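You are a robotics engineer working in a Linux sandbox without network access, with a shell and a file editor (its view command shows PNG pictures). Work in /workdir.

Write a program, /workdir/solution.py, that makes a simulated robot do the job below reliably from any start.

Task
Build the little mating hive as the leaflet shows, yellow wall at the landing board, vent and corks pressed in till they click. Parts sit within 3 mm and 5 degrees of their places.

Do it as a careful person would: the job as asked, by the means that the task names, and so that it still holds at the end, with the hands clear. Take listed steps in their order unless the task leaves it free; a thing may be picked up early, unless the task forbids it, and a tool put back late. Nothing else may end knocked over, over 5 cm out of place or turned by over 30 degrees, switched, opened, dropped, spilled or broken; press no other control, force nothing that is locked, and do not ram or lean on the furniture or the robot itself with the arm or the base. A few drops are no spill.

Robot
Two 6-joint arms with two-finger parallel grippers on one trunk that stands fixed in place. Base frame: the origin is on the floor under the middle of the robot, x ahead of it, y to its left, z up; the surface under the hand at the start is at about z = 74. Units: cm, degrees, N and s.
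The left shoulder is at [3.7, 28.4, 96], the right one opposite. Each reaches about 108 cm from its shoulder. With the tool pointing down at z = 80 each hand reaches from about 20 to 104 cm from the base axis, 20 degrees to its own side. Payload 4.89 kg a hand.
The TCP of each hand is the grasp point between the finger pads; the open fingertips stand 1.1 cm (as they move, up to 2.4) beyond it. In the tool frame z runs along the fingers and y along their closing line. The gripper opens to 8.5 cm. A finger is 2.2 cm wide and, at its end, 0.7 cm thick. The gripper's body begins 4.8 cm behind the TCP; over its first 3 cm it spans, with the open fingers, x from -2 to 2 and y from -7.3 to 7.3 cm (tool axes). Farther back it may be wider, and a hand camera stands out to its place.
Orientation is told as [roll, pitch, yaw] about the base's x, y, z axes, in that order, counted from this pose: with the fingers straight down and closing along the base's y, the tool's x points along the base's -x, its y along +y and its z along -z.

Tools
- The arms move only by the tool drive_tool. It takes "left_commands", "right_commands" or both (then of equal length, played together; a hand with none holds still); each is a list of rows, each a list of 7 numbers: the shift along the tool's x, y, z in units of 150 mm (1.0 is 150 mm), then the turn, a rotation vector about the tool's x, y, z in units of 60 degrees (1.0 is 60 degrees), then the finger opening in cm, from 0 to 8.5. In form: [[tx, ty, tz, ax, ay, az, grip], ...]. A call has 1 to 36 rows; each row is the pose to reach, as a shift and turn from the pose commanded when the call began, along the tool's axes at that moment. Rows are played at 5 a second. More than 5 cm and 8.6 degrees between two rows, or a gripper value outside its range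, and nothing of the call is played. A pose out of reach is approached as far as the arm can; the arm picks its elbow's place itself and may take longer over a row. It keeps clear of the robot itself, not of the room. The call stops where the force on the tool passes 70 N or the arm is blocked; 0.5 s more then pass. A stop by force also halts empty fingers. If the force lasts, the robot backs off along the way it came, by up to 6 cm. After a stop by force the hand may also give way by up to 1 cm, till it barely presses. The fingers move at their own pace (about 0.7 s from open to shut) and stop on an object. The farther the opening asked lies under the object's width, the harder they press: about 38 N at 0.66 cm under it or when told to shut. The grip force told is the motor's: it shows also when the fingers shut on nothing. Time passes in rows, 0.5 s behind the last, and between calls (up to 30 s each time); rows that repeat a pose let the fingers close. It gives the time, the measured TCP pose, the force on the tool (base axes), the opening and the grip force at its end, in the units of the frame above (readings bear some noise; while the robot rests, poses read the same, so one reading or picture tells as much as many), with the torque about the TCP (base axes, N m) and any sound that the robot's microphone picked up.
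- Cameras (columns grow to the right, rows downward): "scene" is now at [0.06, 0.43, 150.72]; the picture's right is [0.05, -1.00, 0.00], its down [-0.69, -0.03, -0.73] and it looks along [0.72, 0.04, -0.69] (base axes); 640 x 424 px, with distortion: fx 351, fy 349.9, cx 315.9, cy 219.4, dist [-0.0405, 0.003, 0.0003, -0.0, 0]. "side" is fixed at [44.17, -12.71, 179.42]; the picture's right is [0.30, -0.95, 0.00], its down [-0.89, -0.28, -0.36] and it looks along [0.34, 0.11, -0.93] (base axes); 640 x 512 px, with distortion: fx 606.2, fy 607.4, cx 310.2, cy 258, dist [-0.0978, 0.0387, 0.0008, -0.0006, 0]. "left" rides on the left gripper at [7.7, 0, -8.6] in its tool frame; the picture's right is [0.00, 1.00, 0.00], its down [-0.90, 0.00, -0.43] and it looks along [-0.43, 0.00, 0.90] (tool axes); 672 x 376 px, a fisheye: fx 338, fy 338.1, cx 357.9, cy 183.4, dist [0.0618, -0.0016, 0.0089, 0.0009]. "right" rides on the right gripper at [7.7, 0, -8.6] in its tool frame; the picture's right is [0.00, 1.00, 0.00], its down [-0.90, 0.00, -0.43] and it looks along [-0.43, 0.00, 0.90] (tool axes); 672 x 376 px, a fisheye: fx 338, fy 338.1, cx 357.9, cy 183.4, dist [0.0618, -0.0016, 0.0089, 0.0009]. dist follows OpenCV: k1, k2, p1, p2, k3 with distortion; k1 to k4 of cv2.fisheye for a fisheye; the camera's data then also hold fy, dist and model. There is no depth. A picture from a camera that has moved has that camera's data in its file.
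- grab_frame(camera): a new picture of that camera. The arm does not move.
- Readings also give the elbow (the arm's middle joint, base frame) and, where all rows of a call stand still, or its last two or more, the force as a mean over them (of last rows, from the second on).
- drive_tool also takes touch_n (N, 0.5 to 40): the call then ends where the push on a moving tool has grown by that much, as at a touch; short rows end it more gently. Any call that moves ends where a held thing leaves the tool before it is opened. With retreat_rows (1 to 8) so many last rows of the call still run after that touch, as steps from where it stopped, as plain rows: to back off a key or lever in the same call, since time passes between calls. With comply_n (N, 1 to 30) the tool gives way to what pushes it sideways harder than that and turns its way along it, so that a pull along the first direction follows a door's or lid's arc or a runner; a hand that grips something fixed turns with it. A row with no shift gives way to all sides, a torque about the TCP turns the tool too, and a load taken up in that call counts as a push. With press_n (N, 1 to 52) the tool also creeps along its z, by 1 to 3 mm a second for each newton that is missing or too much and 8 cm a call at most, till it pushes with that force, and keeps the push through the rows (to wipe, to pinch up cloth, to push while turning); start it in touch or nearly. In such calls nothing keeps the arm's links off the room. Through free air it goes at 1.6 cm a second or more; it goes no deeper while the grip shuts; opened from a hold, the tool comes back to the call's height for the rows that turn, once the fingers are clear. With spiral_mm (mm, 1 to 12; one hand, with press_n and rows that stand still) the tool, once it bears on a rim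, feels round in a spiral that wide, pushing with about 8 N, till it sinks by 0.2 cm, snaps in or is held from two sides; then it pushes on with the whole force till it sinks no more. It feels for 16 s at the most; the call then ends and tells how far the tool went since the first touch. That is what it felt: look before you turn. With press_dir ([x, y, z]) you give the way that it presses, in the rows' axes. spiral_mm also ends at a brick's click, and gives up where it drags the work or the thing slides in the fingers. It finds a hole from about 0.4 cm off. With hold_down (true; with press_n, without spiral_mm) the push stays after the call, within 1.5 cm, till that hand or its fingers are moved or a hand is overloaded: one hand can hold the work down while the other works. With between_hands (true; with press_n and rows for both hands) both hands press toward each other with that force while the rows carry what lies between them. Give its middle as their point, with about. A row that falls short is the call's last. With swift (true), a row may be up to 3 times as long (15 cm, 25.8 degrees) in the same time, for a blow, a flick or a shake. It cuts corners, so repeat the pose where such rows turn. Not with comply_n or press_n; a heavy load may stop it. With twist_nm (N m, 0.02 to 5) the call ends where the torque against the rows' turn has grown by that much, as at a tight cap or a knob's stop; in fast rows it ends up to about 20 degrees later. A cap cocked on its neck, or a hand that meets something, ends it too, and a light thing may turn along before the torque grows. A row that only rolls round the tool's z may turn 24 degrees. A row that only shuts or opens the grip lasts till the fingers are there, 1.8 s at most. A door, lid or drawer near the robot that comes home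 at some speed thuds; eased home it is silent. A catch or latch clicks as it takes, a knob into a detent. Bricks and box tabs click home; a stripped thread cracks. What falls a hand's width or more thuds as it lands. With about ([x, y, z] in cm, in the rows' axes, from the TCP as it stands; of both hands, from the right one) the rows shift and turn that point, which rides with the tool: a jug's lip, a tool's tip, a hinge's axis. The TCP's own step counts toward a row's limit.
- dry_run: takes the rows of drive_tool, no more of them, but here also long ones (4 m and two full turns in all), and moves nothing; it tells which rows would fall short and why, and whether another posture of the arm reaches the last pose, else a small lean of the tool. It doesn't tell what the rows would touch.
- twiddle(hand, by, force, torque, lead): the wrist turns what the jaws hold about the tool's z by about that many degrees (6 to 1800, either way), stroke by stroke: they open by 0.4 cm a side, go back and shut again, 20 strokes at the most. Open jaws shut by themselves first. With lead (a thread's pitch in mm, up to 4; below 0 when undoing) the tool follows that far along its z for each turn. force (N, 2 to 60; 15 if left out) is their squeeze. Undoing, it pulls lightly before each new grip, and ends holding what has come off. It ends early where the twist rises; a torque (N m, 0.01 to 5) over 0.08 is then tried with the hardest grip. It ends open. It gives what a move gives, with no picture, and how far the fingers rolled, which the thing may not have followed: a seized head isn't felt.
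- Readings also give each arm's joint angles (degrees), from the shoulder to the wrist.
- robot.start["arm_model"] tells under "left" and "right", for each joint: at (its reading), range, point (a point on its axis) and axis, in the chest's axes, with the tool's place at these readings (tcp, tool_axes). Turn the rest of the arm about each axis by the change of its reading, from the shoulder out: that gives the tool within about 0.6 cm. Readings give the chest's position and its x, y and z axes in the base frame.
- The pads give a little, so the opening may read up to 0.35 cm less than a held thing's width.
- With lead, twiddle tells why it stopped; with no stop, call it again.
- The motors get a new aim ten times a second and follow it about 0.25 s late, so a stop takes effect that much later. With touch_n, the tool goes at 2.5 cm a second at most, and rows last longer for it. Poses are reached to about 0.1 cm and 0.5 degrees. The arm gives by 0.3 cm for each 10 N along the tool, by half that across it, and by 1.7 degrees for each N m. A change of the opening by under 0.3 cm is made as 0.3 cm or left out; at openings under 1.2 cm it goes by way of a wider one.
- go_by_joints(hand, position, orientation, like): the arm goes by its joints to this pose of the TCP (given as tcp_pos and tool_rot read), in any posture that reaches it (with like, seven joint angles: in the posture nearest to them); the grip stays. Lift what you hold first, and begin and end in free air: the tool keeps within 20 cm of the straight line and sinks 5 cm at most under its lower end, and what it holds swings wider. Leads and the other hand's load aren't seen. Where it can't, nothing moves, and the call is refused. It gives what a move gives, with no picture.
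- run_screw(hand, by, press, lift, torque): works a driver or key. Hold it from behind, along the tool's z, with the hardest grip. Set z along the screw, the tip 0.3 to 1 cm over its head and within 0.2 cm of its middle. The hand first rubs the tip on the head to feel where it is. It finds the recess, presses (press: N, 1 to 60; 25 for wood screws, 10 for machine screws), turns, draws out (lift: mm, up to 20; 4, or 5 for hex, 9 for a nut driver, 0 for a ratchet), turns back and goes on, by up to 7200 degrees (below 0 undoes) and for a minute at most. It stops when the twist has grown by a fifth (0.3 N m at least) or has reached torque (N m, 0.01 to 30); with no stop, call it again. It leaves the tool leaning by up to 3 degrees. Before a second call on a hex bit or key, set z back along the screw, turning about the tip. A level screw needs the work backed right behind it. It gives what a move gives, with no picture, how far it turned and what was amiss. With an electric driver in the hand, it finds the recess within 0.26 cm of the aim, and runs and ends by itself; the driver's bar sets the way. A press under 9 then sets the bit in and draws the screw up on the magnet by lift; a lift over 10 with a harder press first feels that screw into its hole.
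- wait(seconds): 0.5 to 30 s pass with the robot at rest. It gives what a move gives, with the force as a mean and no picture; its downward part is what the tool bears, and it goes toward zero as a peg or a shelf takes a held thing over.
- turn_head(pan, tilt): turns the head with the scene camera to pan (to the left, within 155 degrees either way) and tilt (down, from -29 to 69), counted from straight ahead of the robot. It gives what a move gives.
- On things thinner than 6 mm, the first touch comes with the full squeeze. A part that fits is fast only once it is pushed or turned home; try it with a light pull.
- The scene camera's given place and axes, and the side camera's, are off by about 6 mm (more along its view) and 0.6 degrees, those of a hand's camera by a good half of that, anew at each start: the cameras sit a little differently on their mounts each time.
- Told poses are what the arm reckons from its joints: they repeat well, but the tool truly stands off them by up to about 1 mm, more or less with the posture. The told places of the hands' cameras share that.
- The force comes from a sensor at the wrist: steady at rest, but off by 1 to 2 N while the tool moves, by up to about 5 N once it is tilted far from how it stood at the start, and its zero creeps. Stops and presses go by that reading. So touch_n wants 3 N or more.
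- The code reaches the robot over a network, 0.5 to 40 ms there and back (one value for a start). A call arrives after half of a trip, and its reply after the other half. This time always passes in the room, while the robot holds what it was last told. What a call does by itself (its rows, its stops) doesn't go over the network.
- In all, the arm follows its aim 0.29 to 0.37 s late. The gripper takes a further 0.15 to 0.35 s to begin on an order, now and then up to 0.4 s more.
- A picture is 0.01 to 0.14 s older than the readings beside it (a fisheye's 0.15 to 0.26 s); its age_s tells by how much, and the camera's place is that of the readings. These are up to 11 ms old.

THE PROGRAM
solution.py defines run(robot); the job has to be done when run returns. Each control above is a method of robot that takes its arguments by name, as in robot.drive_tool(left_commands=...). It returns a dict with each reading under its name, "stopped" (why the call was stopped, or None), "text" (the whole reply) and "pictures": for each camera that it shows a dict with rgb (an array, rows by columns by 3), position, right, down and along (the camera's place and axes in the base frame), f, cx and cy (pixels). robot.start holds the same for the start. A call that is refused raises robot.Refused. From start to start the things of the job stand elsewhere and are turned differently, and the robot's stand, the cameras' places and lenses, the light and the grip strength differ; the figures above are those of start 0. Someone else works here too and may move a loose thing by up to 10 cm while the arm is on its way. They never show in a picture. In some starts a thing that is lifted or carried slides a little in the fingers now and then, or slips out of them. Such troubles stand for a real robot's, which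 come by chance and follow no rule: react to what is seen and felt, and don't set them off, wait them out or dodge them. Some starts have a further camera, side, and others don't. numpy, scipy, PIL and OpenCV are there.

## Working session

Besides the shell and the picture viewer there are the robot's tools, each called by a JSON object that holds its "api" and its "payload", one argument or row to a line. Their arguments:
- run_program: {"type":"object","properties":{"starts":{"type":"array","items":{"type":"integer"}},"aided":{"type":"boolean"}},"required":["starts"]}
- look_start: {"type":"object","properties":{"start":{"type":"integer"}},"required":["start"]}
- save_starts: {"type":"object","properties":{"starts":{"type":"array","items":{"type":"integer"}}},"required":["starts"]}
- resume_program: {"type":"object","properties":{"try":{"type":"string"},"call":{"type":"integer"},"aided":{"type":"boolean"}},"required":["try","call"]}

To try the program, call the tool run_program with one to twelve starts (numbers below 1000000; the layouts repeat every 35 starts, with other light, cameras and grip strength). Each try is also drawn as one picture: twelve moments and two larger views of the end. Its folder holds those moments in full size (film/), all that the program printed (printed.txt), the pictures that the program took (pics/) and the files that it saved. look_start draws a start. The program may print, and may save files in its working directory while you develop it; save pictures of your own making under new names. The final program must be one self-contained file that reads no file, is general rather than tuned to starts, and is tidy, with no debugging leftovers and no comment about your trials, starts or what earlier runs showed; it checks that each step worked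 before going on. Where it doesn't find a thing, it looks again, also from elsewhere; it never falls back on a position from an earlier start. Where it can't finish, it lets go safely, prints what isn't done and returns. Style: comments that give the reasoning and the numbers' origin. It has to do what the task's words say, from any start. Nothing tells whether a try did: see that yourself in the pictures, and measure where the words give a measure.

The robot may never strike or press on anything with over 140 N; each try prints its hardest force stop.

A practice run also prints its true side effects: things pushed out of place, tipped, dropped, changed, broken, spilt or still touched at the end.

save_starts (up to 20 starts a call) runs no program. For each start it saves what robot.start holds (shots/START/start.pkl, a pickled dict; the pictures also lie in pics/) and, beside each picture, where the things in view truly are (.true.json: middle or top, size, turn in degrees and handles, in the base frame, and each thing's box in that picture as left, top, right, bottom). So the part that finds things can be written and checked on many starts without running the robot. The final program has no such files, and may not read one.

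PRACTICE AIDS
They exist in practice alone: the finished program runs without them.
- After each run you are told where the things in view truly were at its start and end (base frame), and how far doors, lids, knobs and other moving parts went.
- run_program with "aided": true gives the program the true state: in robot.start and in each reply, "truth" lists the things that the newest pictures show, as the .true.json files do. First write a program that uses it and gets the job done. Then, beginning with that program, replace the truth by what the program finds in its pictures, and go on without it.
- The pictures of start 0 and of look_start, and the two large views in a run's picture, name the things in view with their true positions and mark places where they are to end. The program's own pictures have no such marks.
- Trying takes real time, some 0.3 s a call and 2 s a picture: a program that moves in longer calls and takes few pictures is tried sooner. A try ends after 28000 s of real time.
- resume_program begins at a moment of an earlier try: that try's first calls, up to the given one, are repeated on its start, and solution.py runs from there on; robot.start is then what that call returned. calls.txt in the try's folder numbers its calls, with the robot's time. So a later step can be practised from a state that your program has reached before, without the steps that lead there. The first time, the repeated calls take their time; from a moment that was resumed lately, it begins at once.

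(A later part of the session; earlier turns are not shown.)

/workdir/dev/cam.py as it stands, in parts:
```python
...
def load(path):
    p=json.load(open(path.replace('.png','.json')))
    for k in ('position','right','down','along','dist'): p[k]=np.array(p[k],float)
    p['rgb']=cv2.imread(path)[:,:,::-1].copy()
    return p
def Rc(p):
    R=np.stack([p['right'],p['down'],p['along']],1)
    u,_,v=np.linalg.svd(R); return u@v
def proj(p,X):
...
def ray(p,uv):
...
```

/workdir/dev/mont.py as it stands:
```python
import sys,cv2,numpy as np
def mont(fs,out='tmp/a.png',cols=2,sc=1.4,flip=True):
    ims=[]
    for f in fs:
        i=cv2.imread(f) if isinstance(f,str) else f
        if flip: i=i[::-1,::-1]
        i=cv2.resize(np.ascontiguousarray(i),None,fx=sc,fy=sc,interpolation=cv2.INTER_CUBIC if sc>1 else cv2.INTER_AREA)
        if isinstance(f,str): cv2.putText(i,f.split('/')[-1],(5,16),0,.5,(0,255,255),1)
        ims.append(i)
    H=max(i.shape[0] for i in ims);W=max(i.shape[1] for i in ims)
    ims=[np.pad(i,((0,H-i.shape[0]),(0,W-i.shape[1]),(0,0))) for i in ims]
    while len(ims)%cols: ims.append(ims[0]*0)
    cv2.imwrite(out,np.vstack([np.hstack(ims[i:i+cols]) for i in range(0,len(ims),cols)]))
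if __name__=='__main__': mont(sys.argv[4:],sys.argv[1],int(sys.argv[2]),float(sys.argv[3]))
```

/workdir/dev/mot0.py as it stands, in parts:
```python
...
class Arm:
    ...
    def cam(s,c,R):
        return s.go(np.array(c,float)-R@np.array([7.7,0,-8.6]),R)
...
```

View /workdir/tmp/a.png

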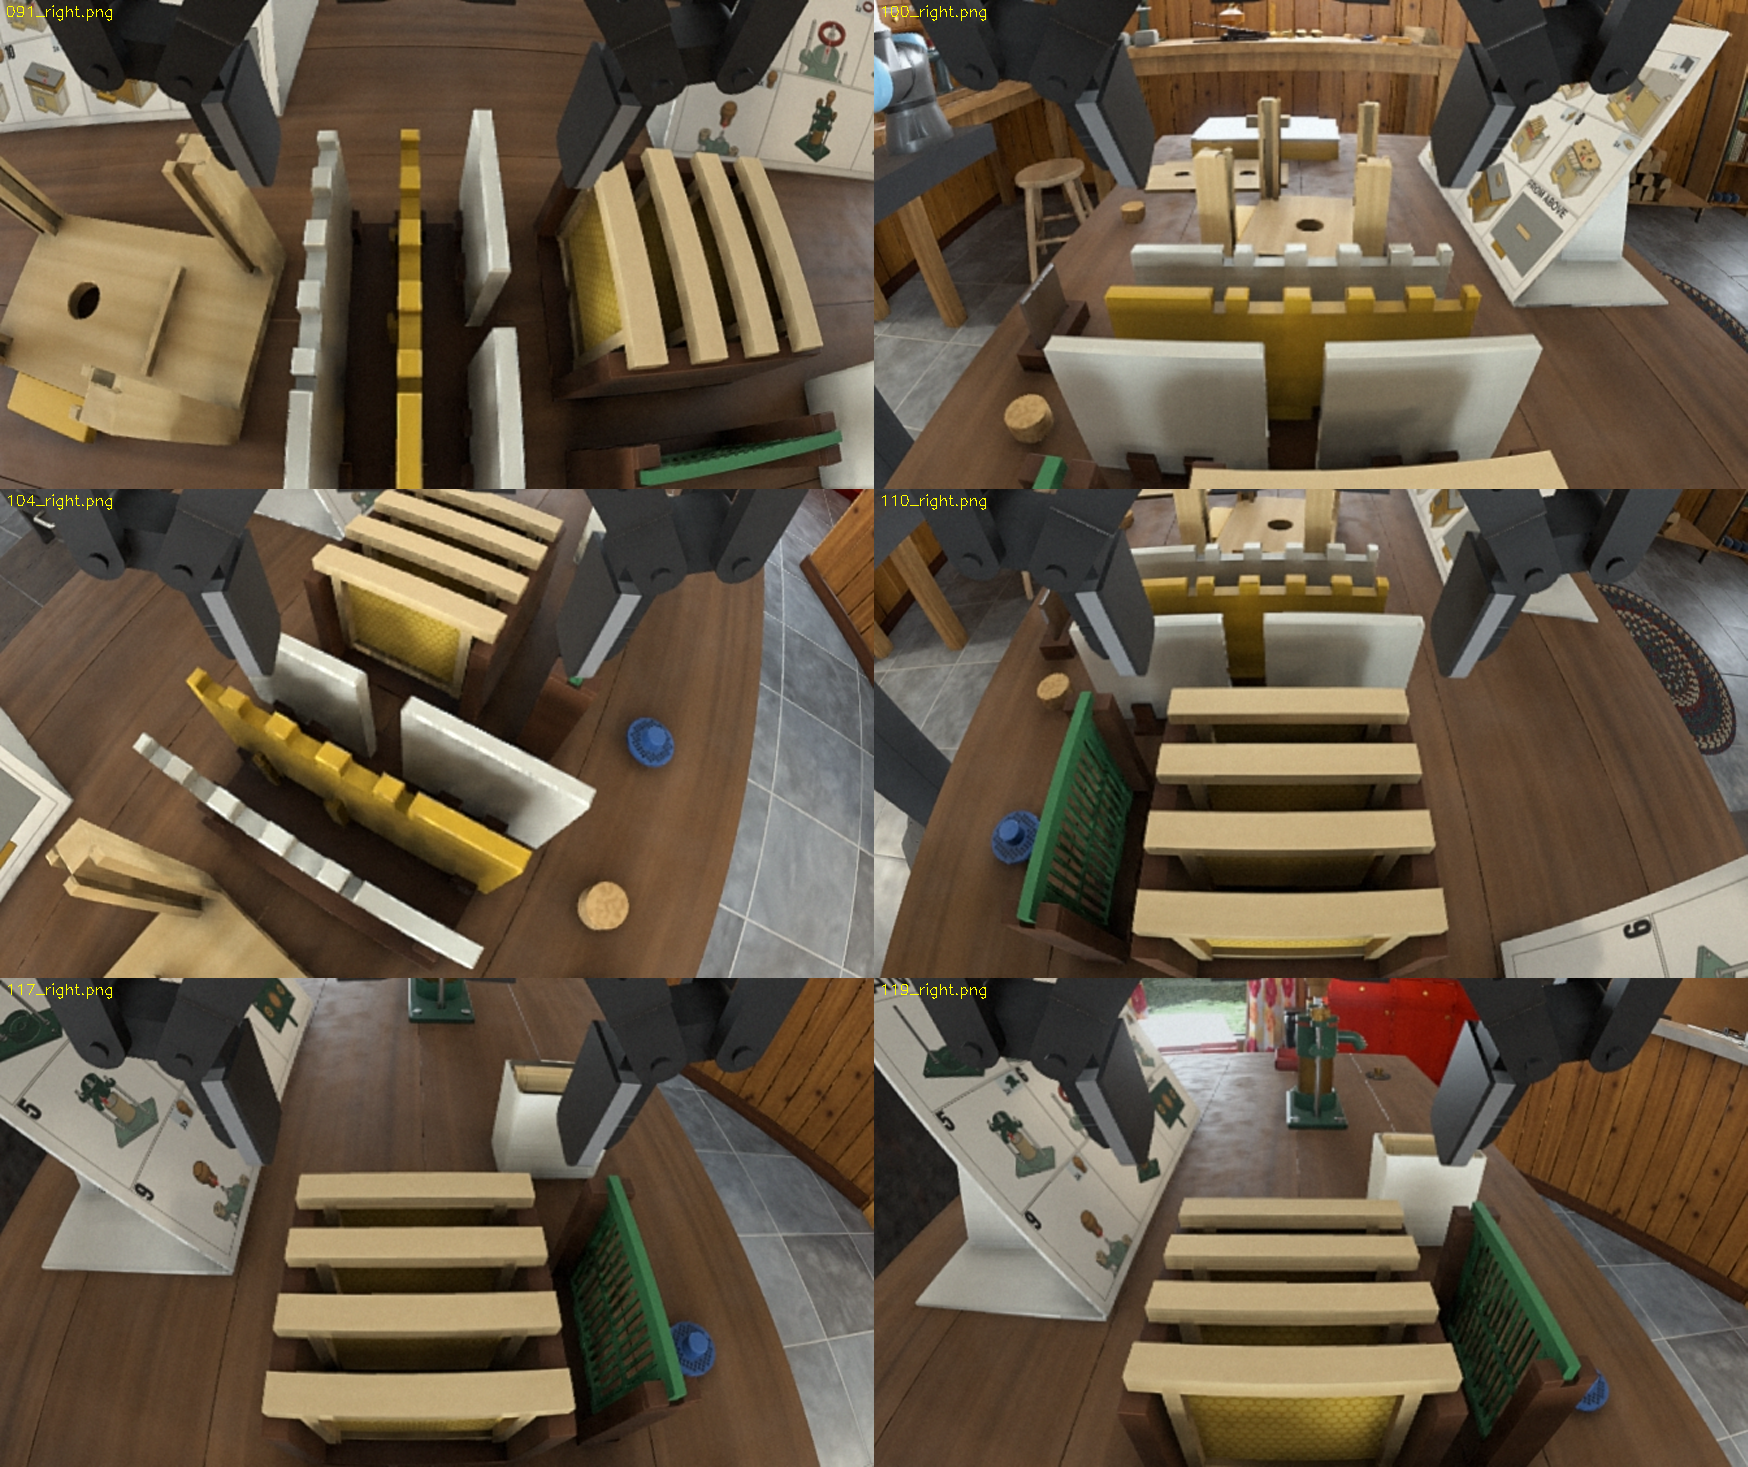

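View /workdir/tmp/b.png

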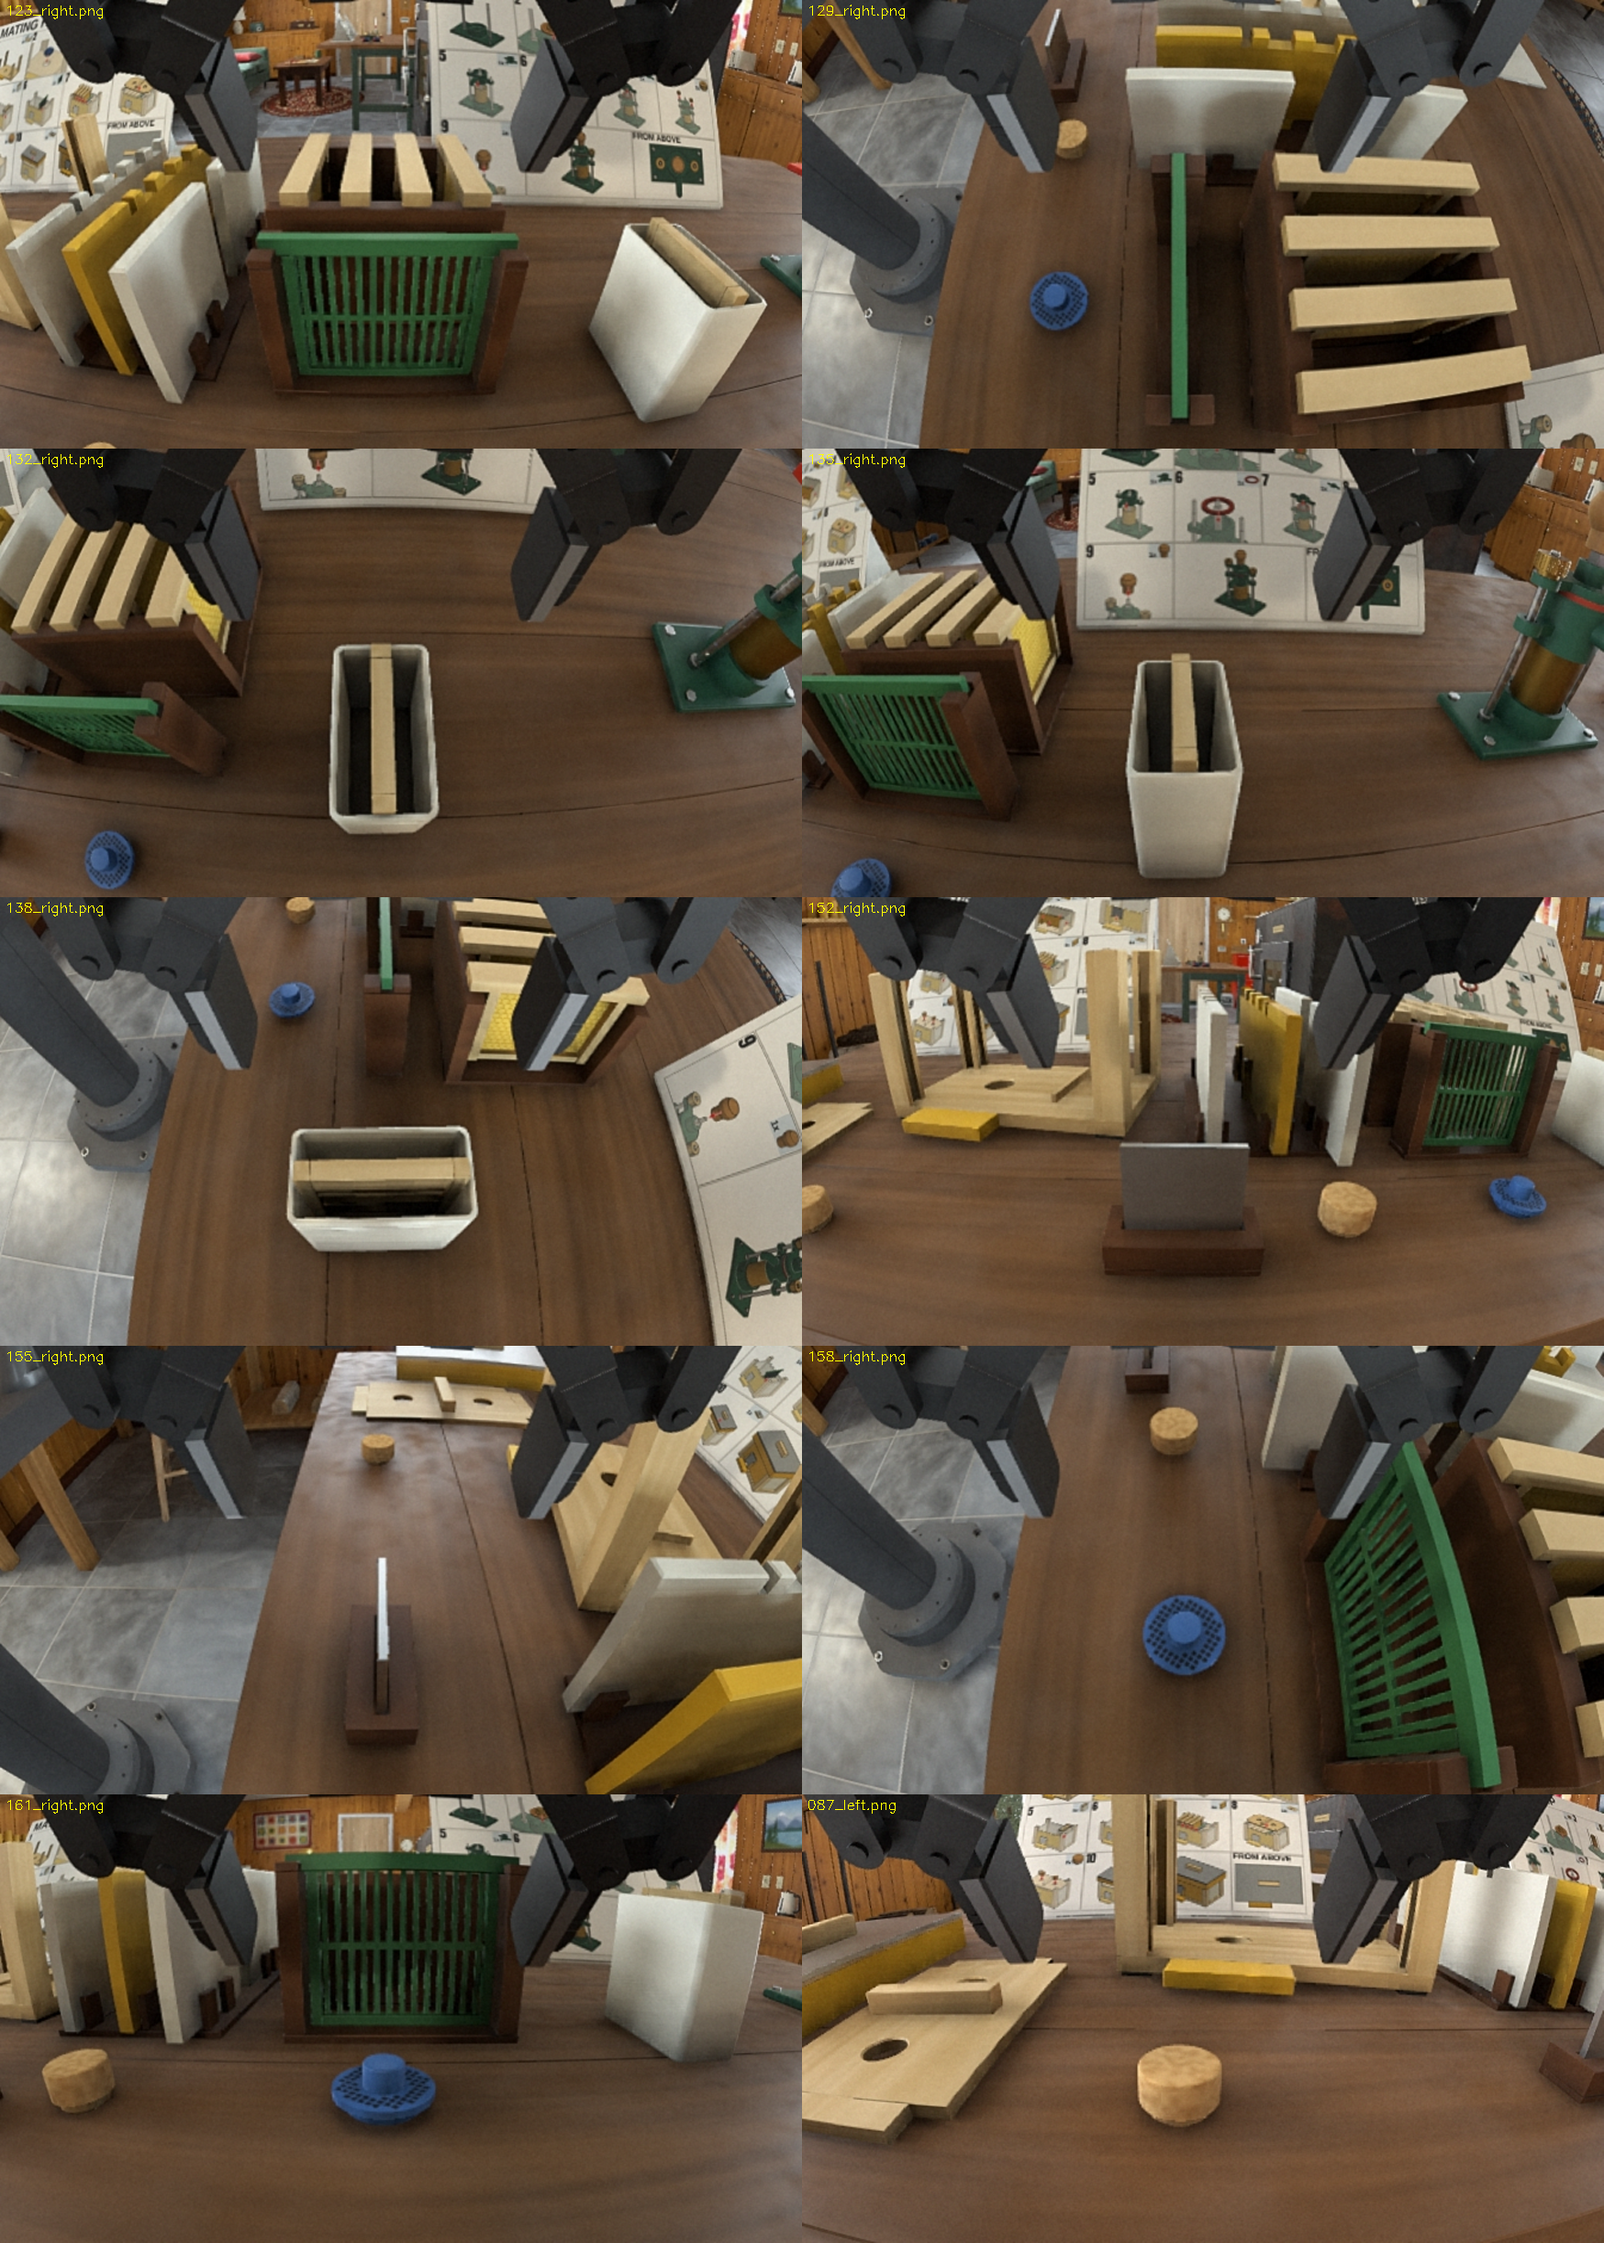

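```bash
cd /workdir
python3 - <<'E'
import sys; sys.path.insert(0,'dev')
from cam import *; from mont import mont
ims=[]
for n in ('023','026','029','032','039','043'):
    p=load(f'runs/005_start1/pics/{n}_left.png')
    u,v=proj(p,[81.9,17.2,87.3])[0].astype(int)
    im=np.pad(p['rgb'][:,:,::-1],((60,60),(60,60),(0,0)))
    ims.append(im[v:v+120,u:u+120])
mont(ims,'tmp/a.png',3,4.5)
E
```

```text
(no output)
```

View /workdir/tmp/a.png

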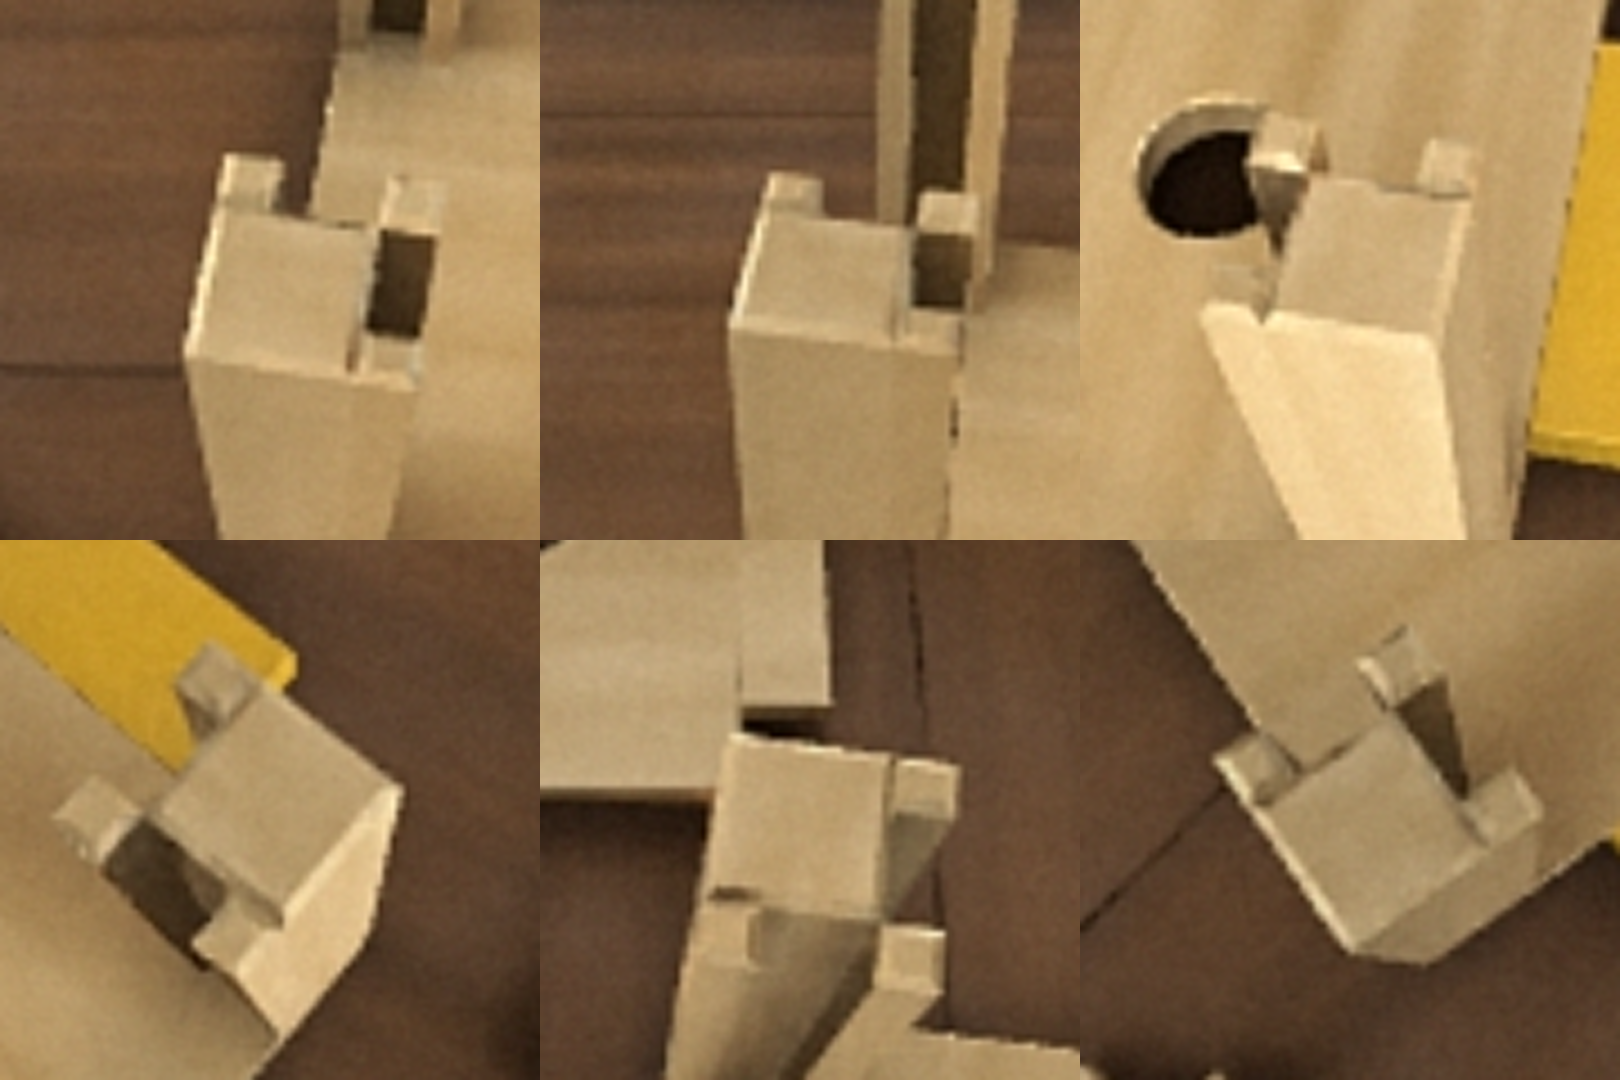

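```bash
cd /workdir; cat > dev/ba.py <<'E'
import sys,glob,pickle; sys.path.insert(0,'dev')
from cam import *
from scipy.optimize import least_squares
from scipy.spatial.transform import Rotation as Rot
def adj(p,c):
    q=dict(p); R=Rc(p); q['position']=p['position']+R@c[:3]; R2=R@Rot.from_rotvec(np.radians(c[3:6])).as_matrix()
    q['right'],q['down'],q['along']=R2.T; return q
def calib(fs,verbose=True):
    P=[load(f) for f in fs]
    sift=cv2.SIFT_create(contrastThreshold=0.02); F=[]
    for p in P:
        g=cv2.cvtColor(p['rgb'],cv2.COLOR_RGB2GRAY); k,d=sift.detectAndCompute(g,None)
        F.append((np.array([x.pt for x in k])-0.25,d))
    M=[]; bf=cv2.BFMatcher()
    for i in range(len(P)):
        for j in range(i+1,len(P)):
            m=[a for a,b in bf.knnMatch(F[i][1],F[j][1],k=2) if a.distance<.7*b.distance]
            if len(m)<8: continue
            a=F[i][0][[x.queryIdx for x in m]]; b=F[j][0][[x.trainIdx for x in m]]
            k=np.linalg.norm(a-b,axis=1)>3
            if k.sum()<6: continue
            M.append((i,j,ray(P[i],a[k])@Rc(P[i]),ray(P[j],b[k])@Rc(P[j])))
    def res(c):
        Q=[adj(p,c) for p in P]; Rs=[Rc(q) for q in Q]; o=[]
        for i,j,a,b in M:
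            ra=a@Rs[i].T; rb=b@Rs[j].T; t=Q[j]['position']-Q[i]['position']; t/=np.linalg.norm(t)
            na=np.cross(t,ra); nb=np.cross(t,rb)
            o.append(338*np.sum(na*rb,1)/np.sqrt((na**2).sum(1)+(nb**2).sum(1)+1e-6))
        return np.concatenate(o)
    s=least_squares(res,np.zeros(6),loss='cauchy',f_scale=2); s=least_squares(res,s.x,loss='cauchy',f_scale=.4)
    r=res(s.x); 
    if verbose: print(len(r),np.median(abs(res(np.zeros(6)))),np.median(abs(r)),(abs(r)<1).mean(),s.x.round(3))
    return s.x
if __name__=='__main__':
    C={}
    for side in('left','right'):
        fs=sorted(glob.glob(f'runs/005_start1/pics/*{side}.png'))
        C[side]=calib(fs); calib(fs[::2]); calib(fs[1::2])
    pickle.dump(C,open('tmp/cal1.pkl','wb'))
E
time python3 dev/ba.py
```

```text
16273 34.00252381981481 33.96299138232059 0.2922632581576845 [ 0.032  0.155  0.268 -0.004  0.227 -0.133]
3830 39.67953550958049 40.16014436571304 0.2720626631853786 [ 0.049  0.181  0.235  0.017  0.199 -0.119]
3790 36.730900403983654 36.825220586087525 0.283377308707124 [ 0.033  0.153  0.284 -0.003  0.222 -0.127]
10670 39.916641118851516 39.45813263821067 0.23617619493908154 [ 0.311  0.093 -0.527 -0.008  0.266 -0.056]
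2850 46.755095550476426 46.09035639729477 0.21017543859649124 [ 0.348  0.013 -0.458 -0.016  0.264 -0.063]
2198 39.624538302592526 38.810888371303555 0.2411282984531392 [ 0.325  0.142 -0.596  0.02   0.223 -0.047]
real	0m19.367s
user	0m34.314s
sys	0m0.440s
```

```bash
cd /workdir; cat > dev/rect.py <<'E'
import sys,pickle; sys.path.insert(0,'dev')
from cam import *; from ba import adj; from mont import mont
C=pickle.load(open('tmp/cal1.pkl','rb'))
import glob
def L(n,run='005_start1',C=C):
    f=glob.glob(f'runs/{run}/pics/{n:03d}_*.png')[0]; return adj(load(f),C[f.split('_')[-1][:-4]])
def rect(p,o,ex,ey,xr,yr,ppc=30,grid=1):
    xs=np.arange(xr[0],xr[1],1/ppc); ys=np.arange(yr[1],yr[0],-1/ppc)
    X,Y=np.meshgrid(xs,ys); W=np.array(o)+X[...,None]*np.array(ex)+Y[...,None]*np.array(ey)
    uv=proj(p,W.reshape(-1,3)).reshape(*X.shape,2).astype(np.float32)
    im=cv2.remap(p['rgb'][:,:,::-1].copy(),uv[...,0],uv[...,1],cv2.INTER_CUBIC)
    ov=im.copy()
    for x in np.arange(np.ceil(xr[0]),xr[1],grid):
        u=int(round((x-xr[0])*ppc)); cv2.line(ov,(u,0),(u,im.shape[0]),(255,255,0),1)
    for y in np.arange(np.ceil(yr[0]),yr[1],grid):
        v=int(round((yr[1]-y)*ppc)); cv2.line(ov,(0,v),(im.shape[1],v),(255,255,0),1)
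    im=cv2.addWeighted(im,.75,ov,.25,0)
    for x in np.arange(np.ceil(xr[0]),xr[1],grid): cv2.putText(im,f'{x:g}',(int((x-xr[0])*ppc)-6,12),0,.38,(0,255,0),1)
    for y in np.arange(np.ceil(yr[0]),yr[1],grid): cv2.putText(im,f'{y:g}',(0,int((yr[1]-y)*ppc)+4),0,.38,(0,255,0),1)
    return im
def frame(x,y,yaw):
    a=np.radians(yaw); return np.array([x,y,74.]),np.array([np.cos(a),np.sin(a),0]),np.array([-np.sin(a),np.cos(a),0]),np.array([0,0,1.])
E
python3 - <<'E'
import sys; sys.path.insert(0,'dev')
from rect import *
o,ex,ey,ez=frame(84.4,5.9,-99); o=o+1.6*ey
# hole height by triangulation of dark blob is biased, so use plate corner lines
ims=[rect(L(4),o+1.8*ez,ex,ey,(-13,13),(-11,8)),rect(L(11),o+1.8*ez,ex,ey,(-13,13),(-11,8)),
 rect(L(87),o-6.7*ey,ex,ez,(-13,13),(-1,15)),rect(L(45),o-6.7*ey,ex,ez,(-13,13),(-1,15))]
mont(ims,'tmp/a.png',2,1,False)
E
```

```text
(no output)
```

View /workdir/tmp/a.png

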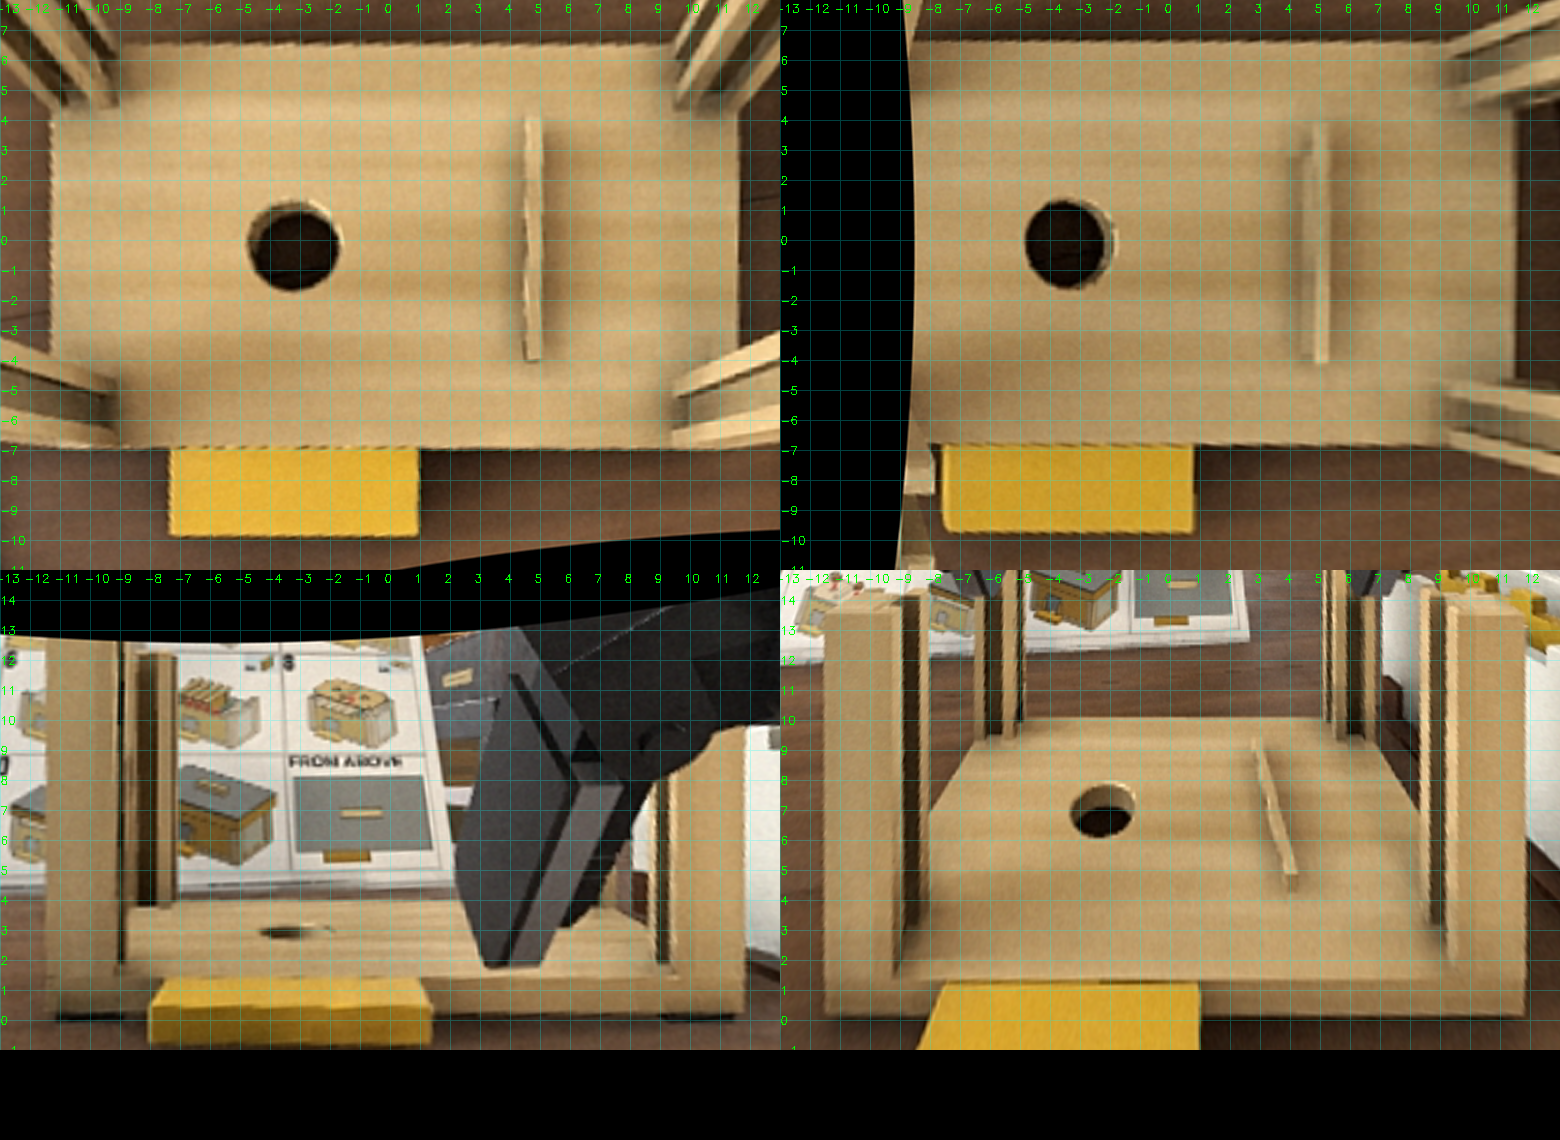

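```bash
cd /workdir; python3 - <<'E'
import sys; sys.path.insert(0,'dev')
from rect import *
X,Y,Z=np.eye(3)
ims=[rect(L(100),[84.2,-16.2,74.5],X,Z,(-11,11),(4,11),36),rect(L(48),[84.2,-10.6,74.5],X,Z,(-11,11),(4,11),36),
 rect(L(91),[84.2,-15.3,84.1],X,Y,(-11,11),(-6,6),36),rect(L(104),[84.2,-15.2,74.5],X,Z,(-11,11),(-1,11),36),
 rect(L(161),[75.5,-32.2,74.7],-Y,Z,(-8,8),(-1,11),36),rect(L(119),[87,-27.4,75.8],-X,Z,(-8,8),(-1,11),36)]
mont(ims,'tmp/a.png',2,1,False)
E
```

```text
(no output)
```

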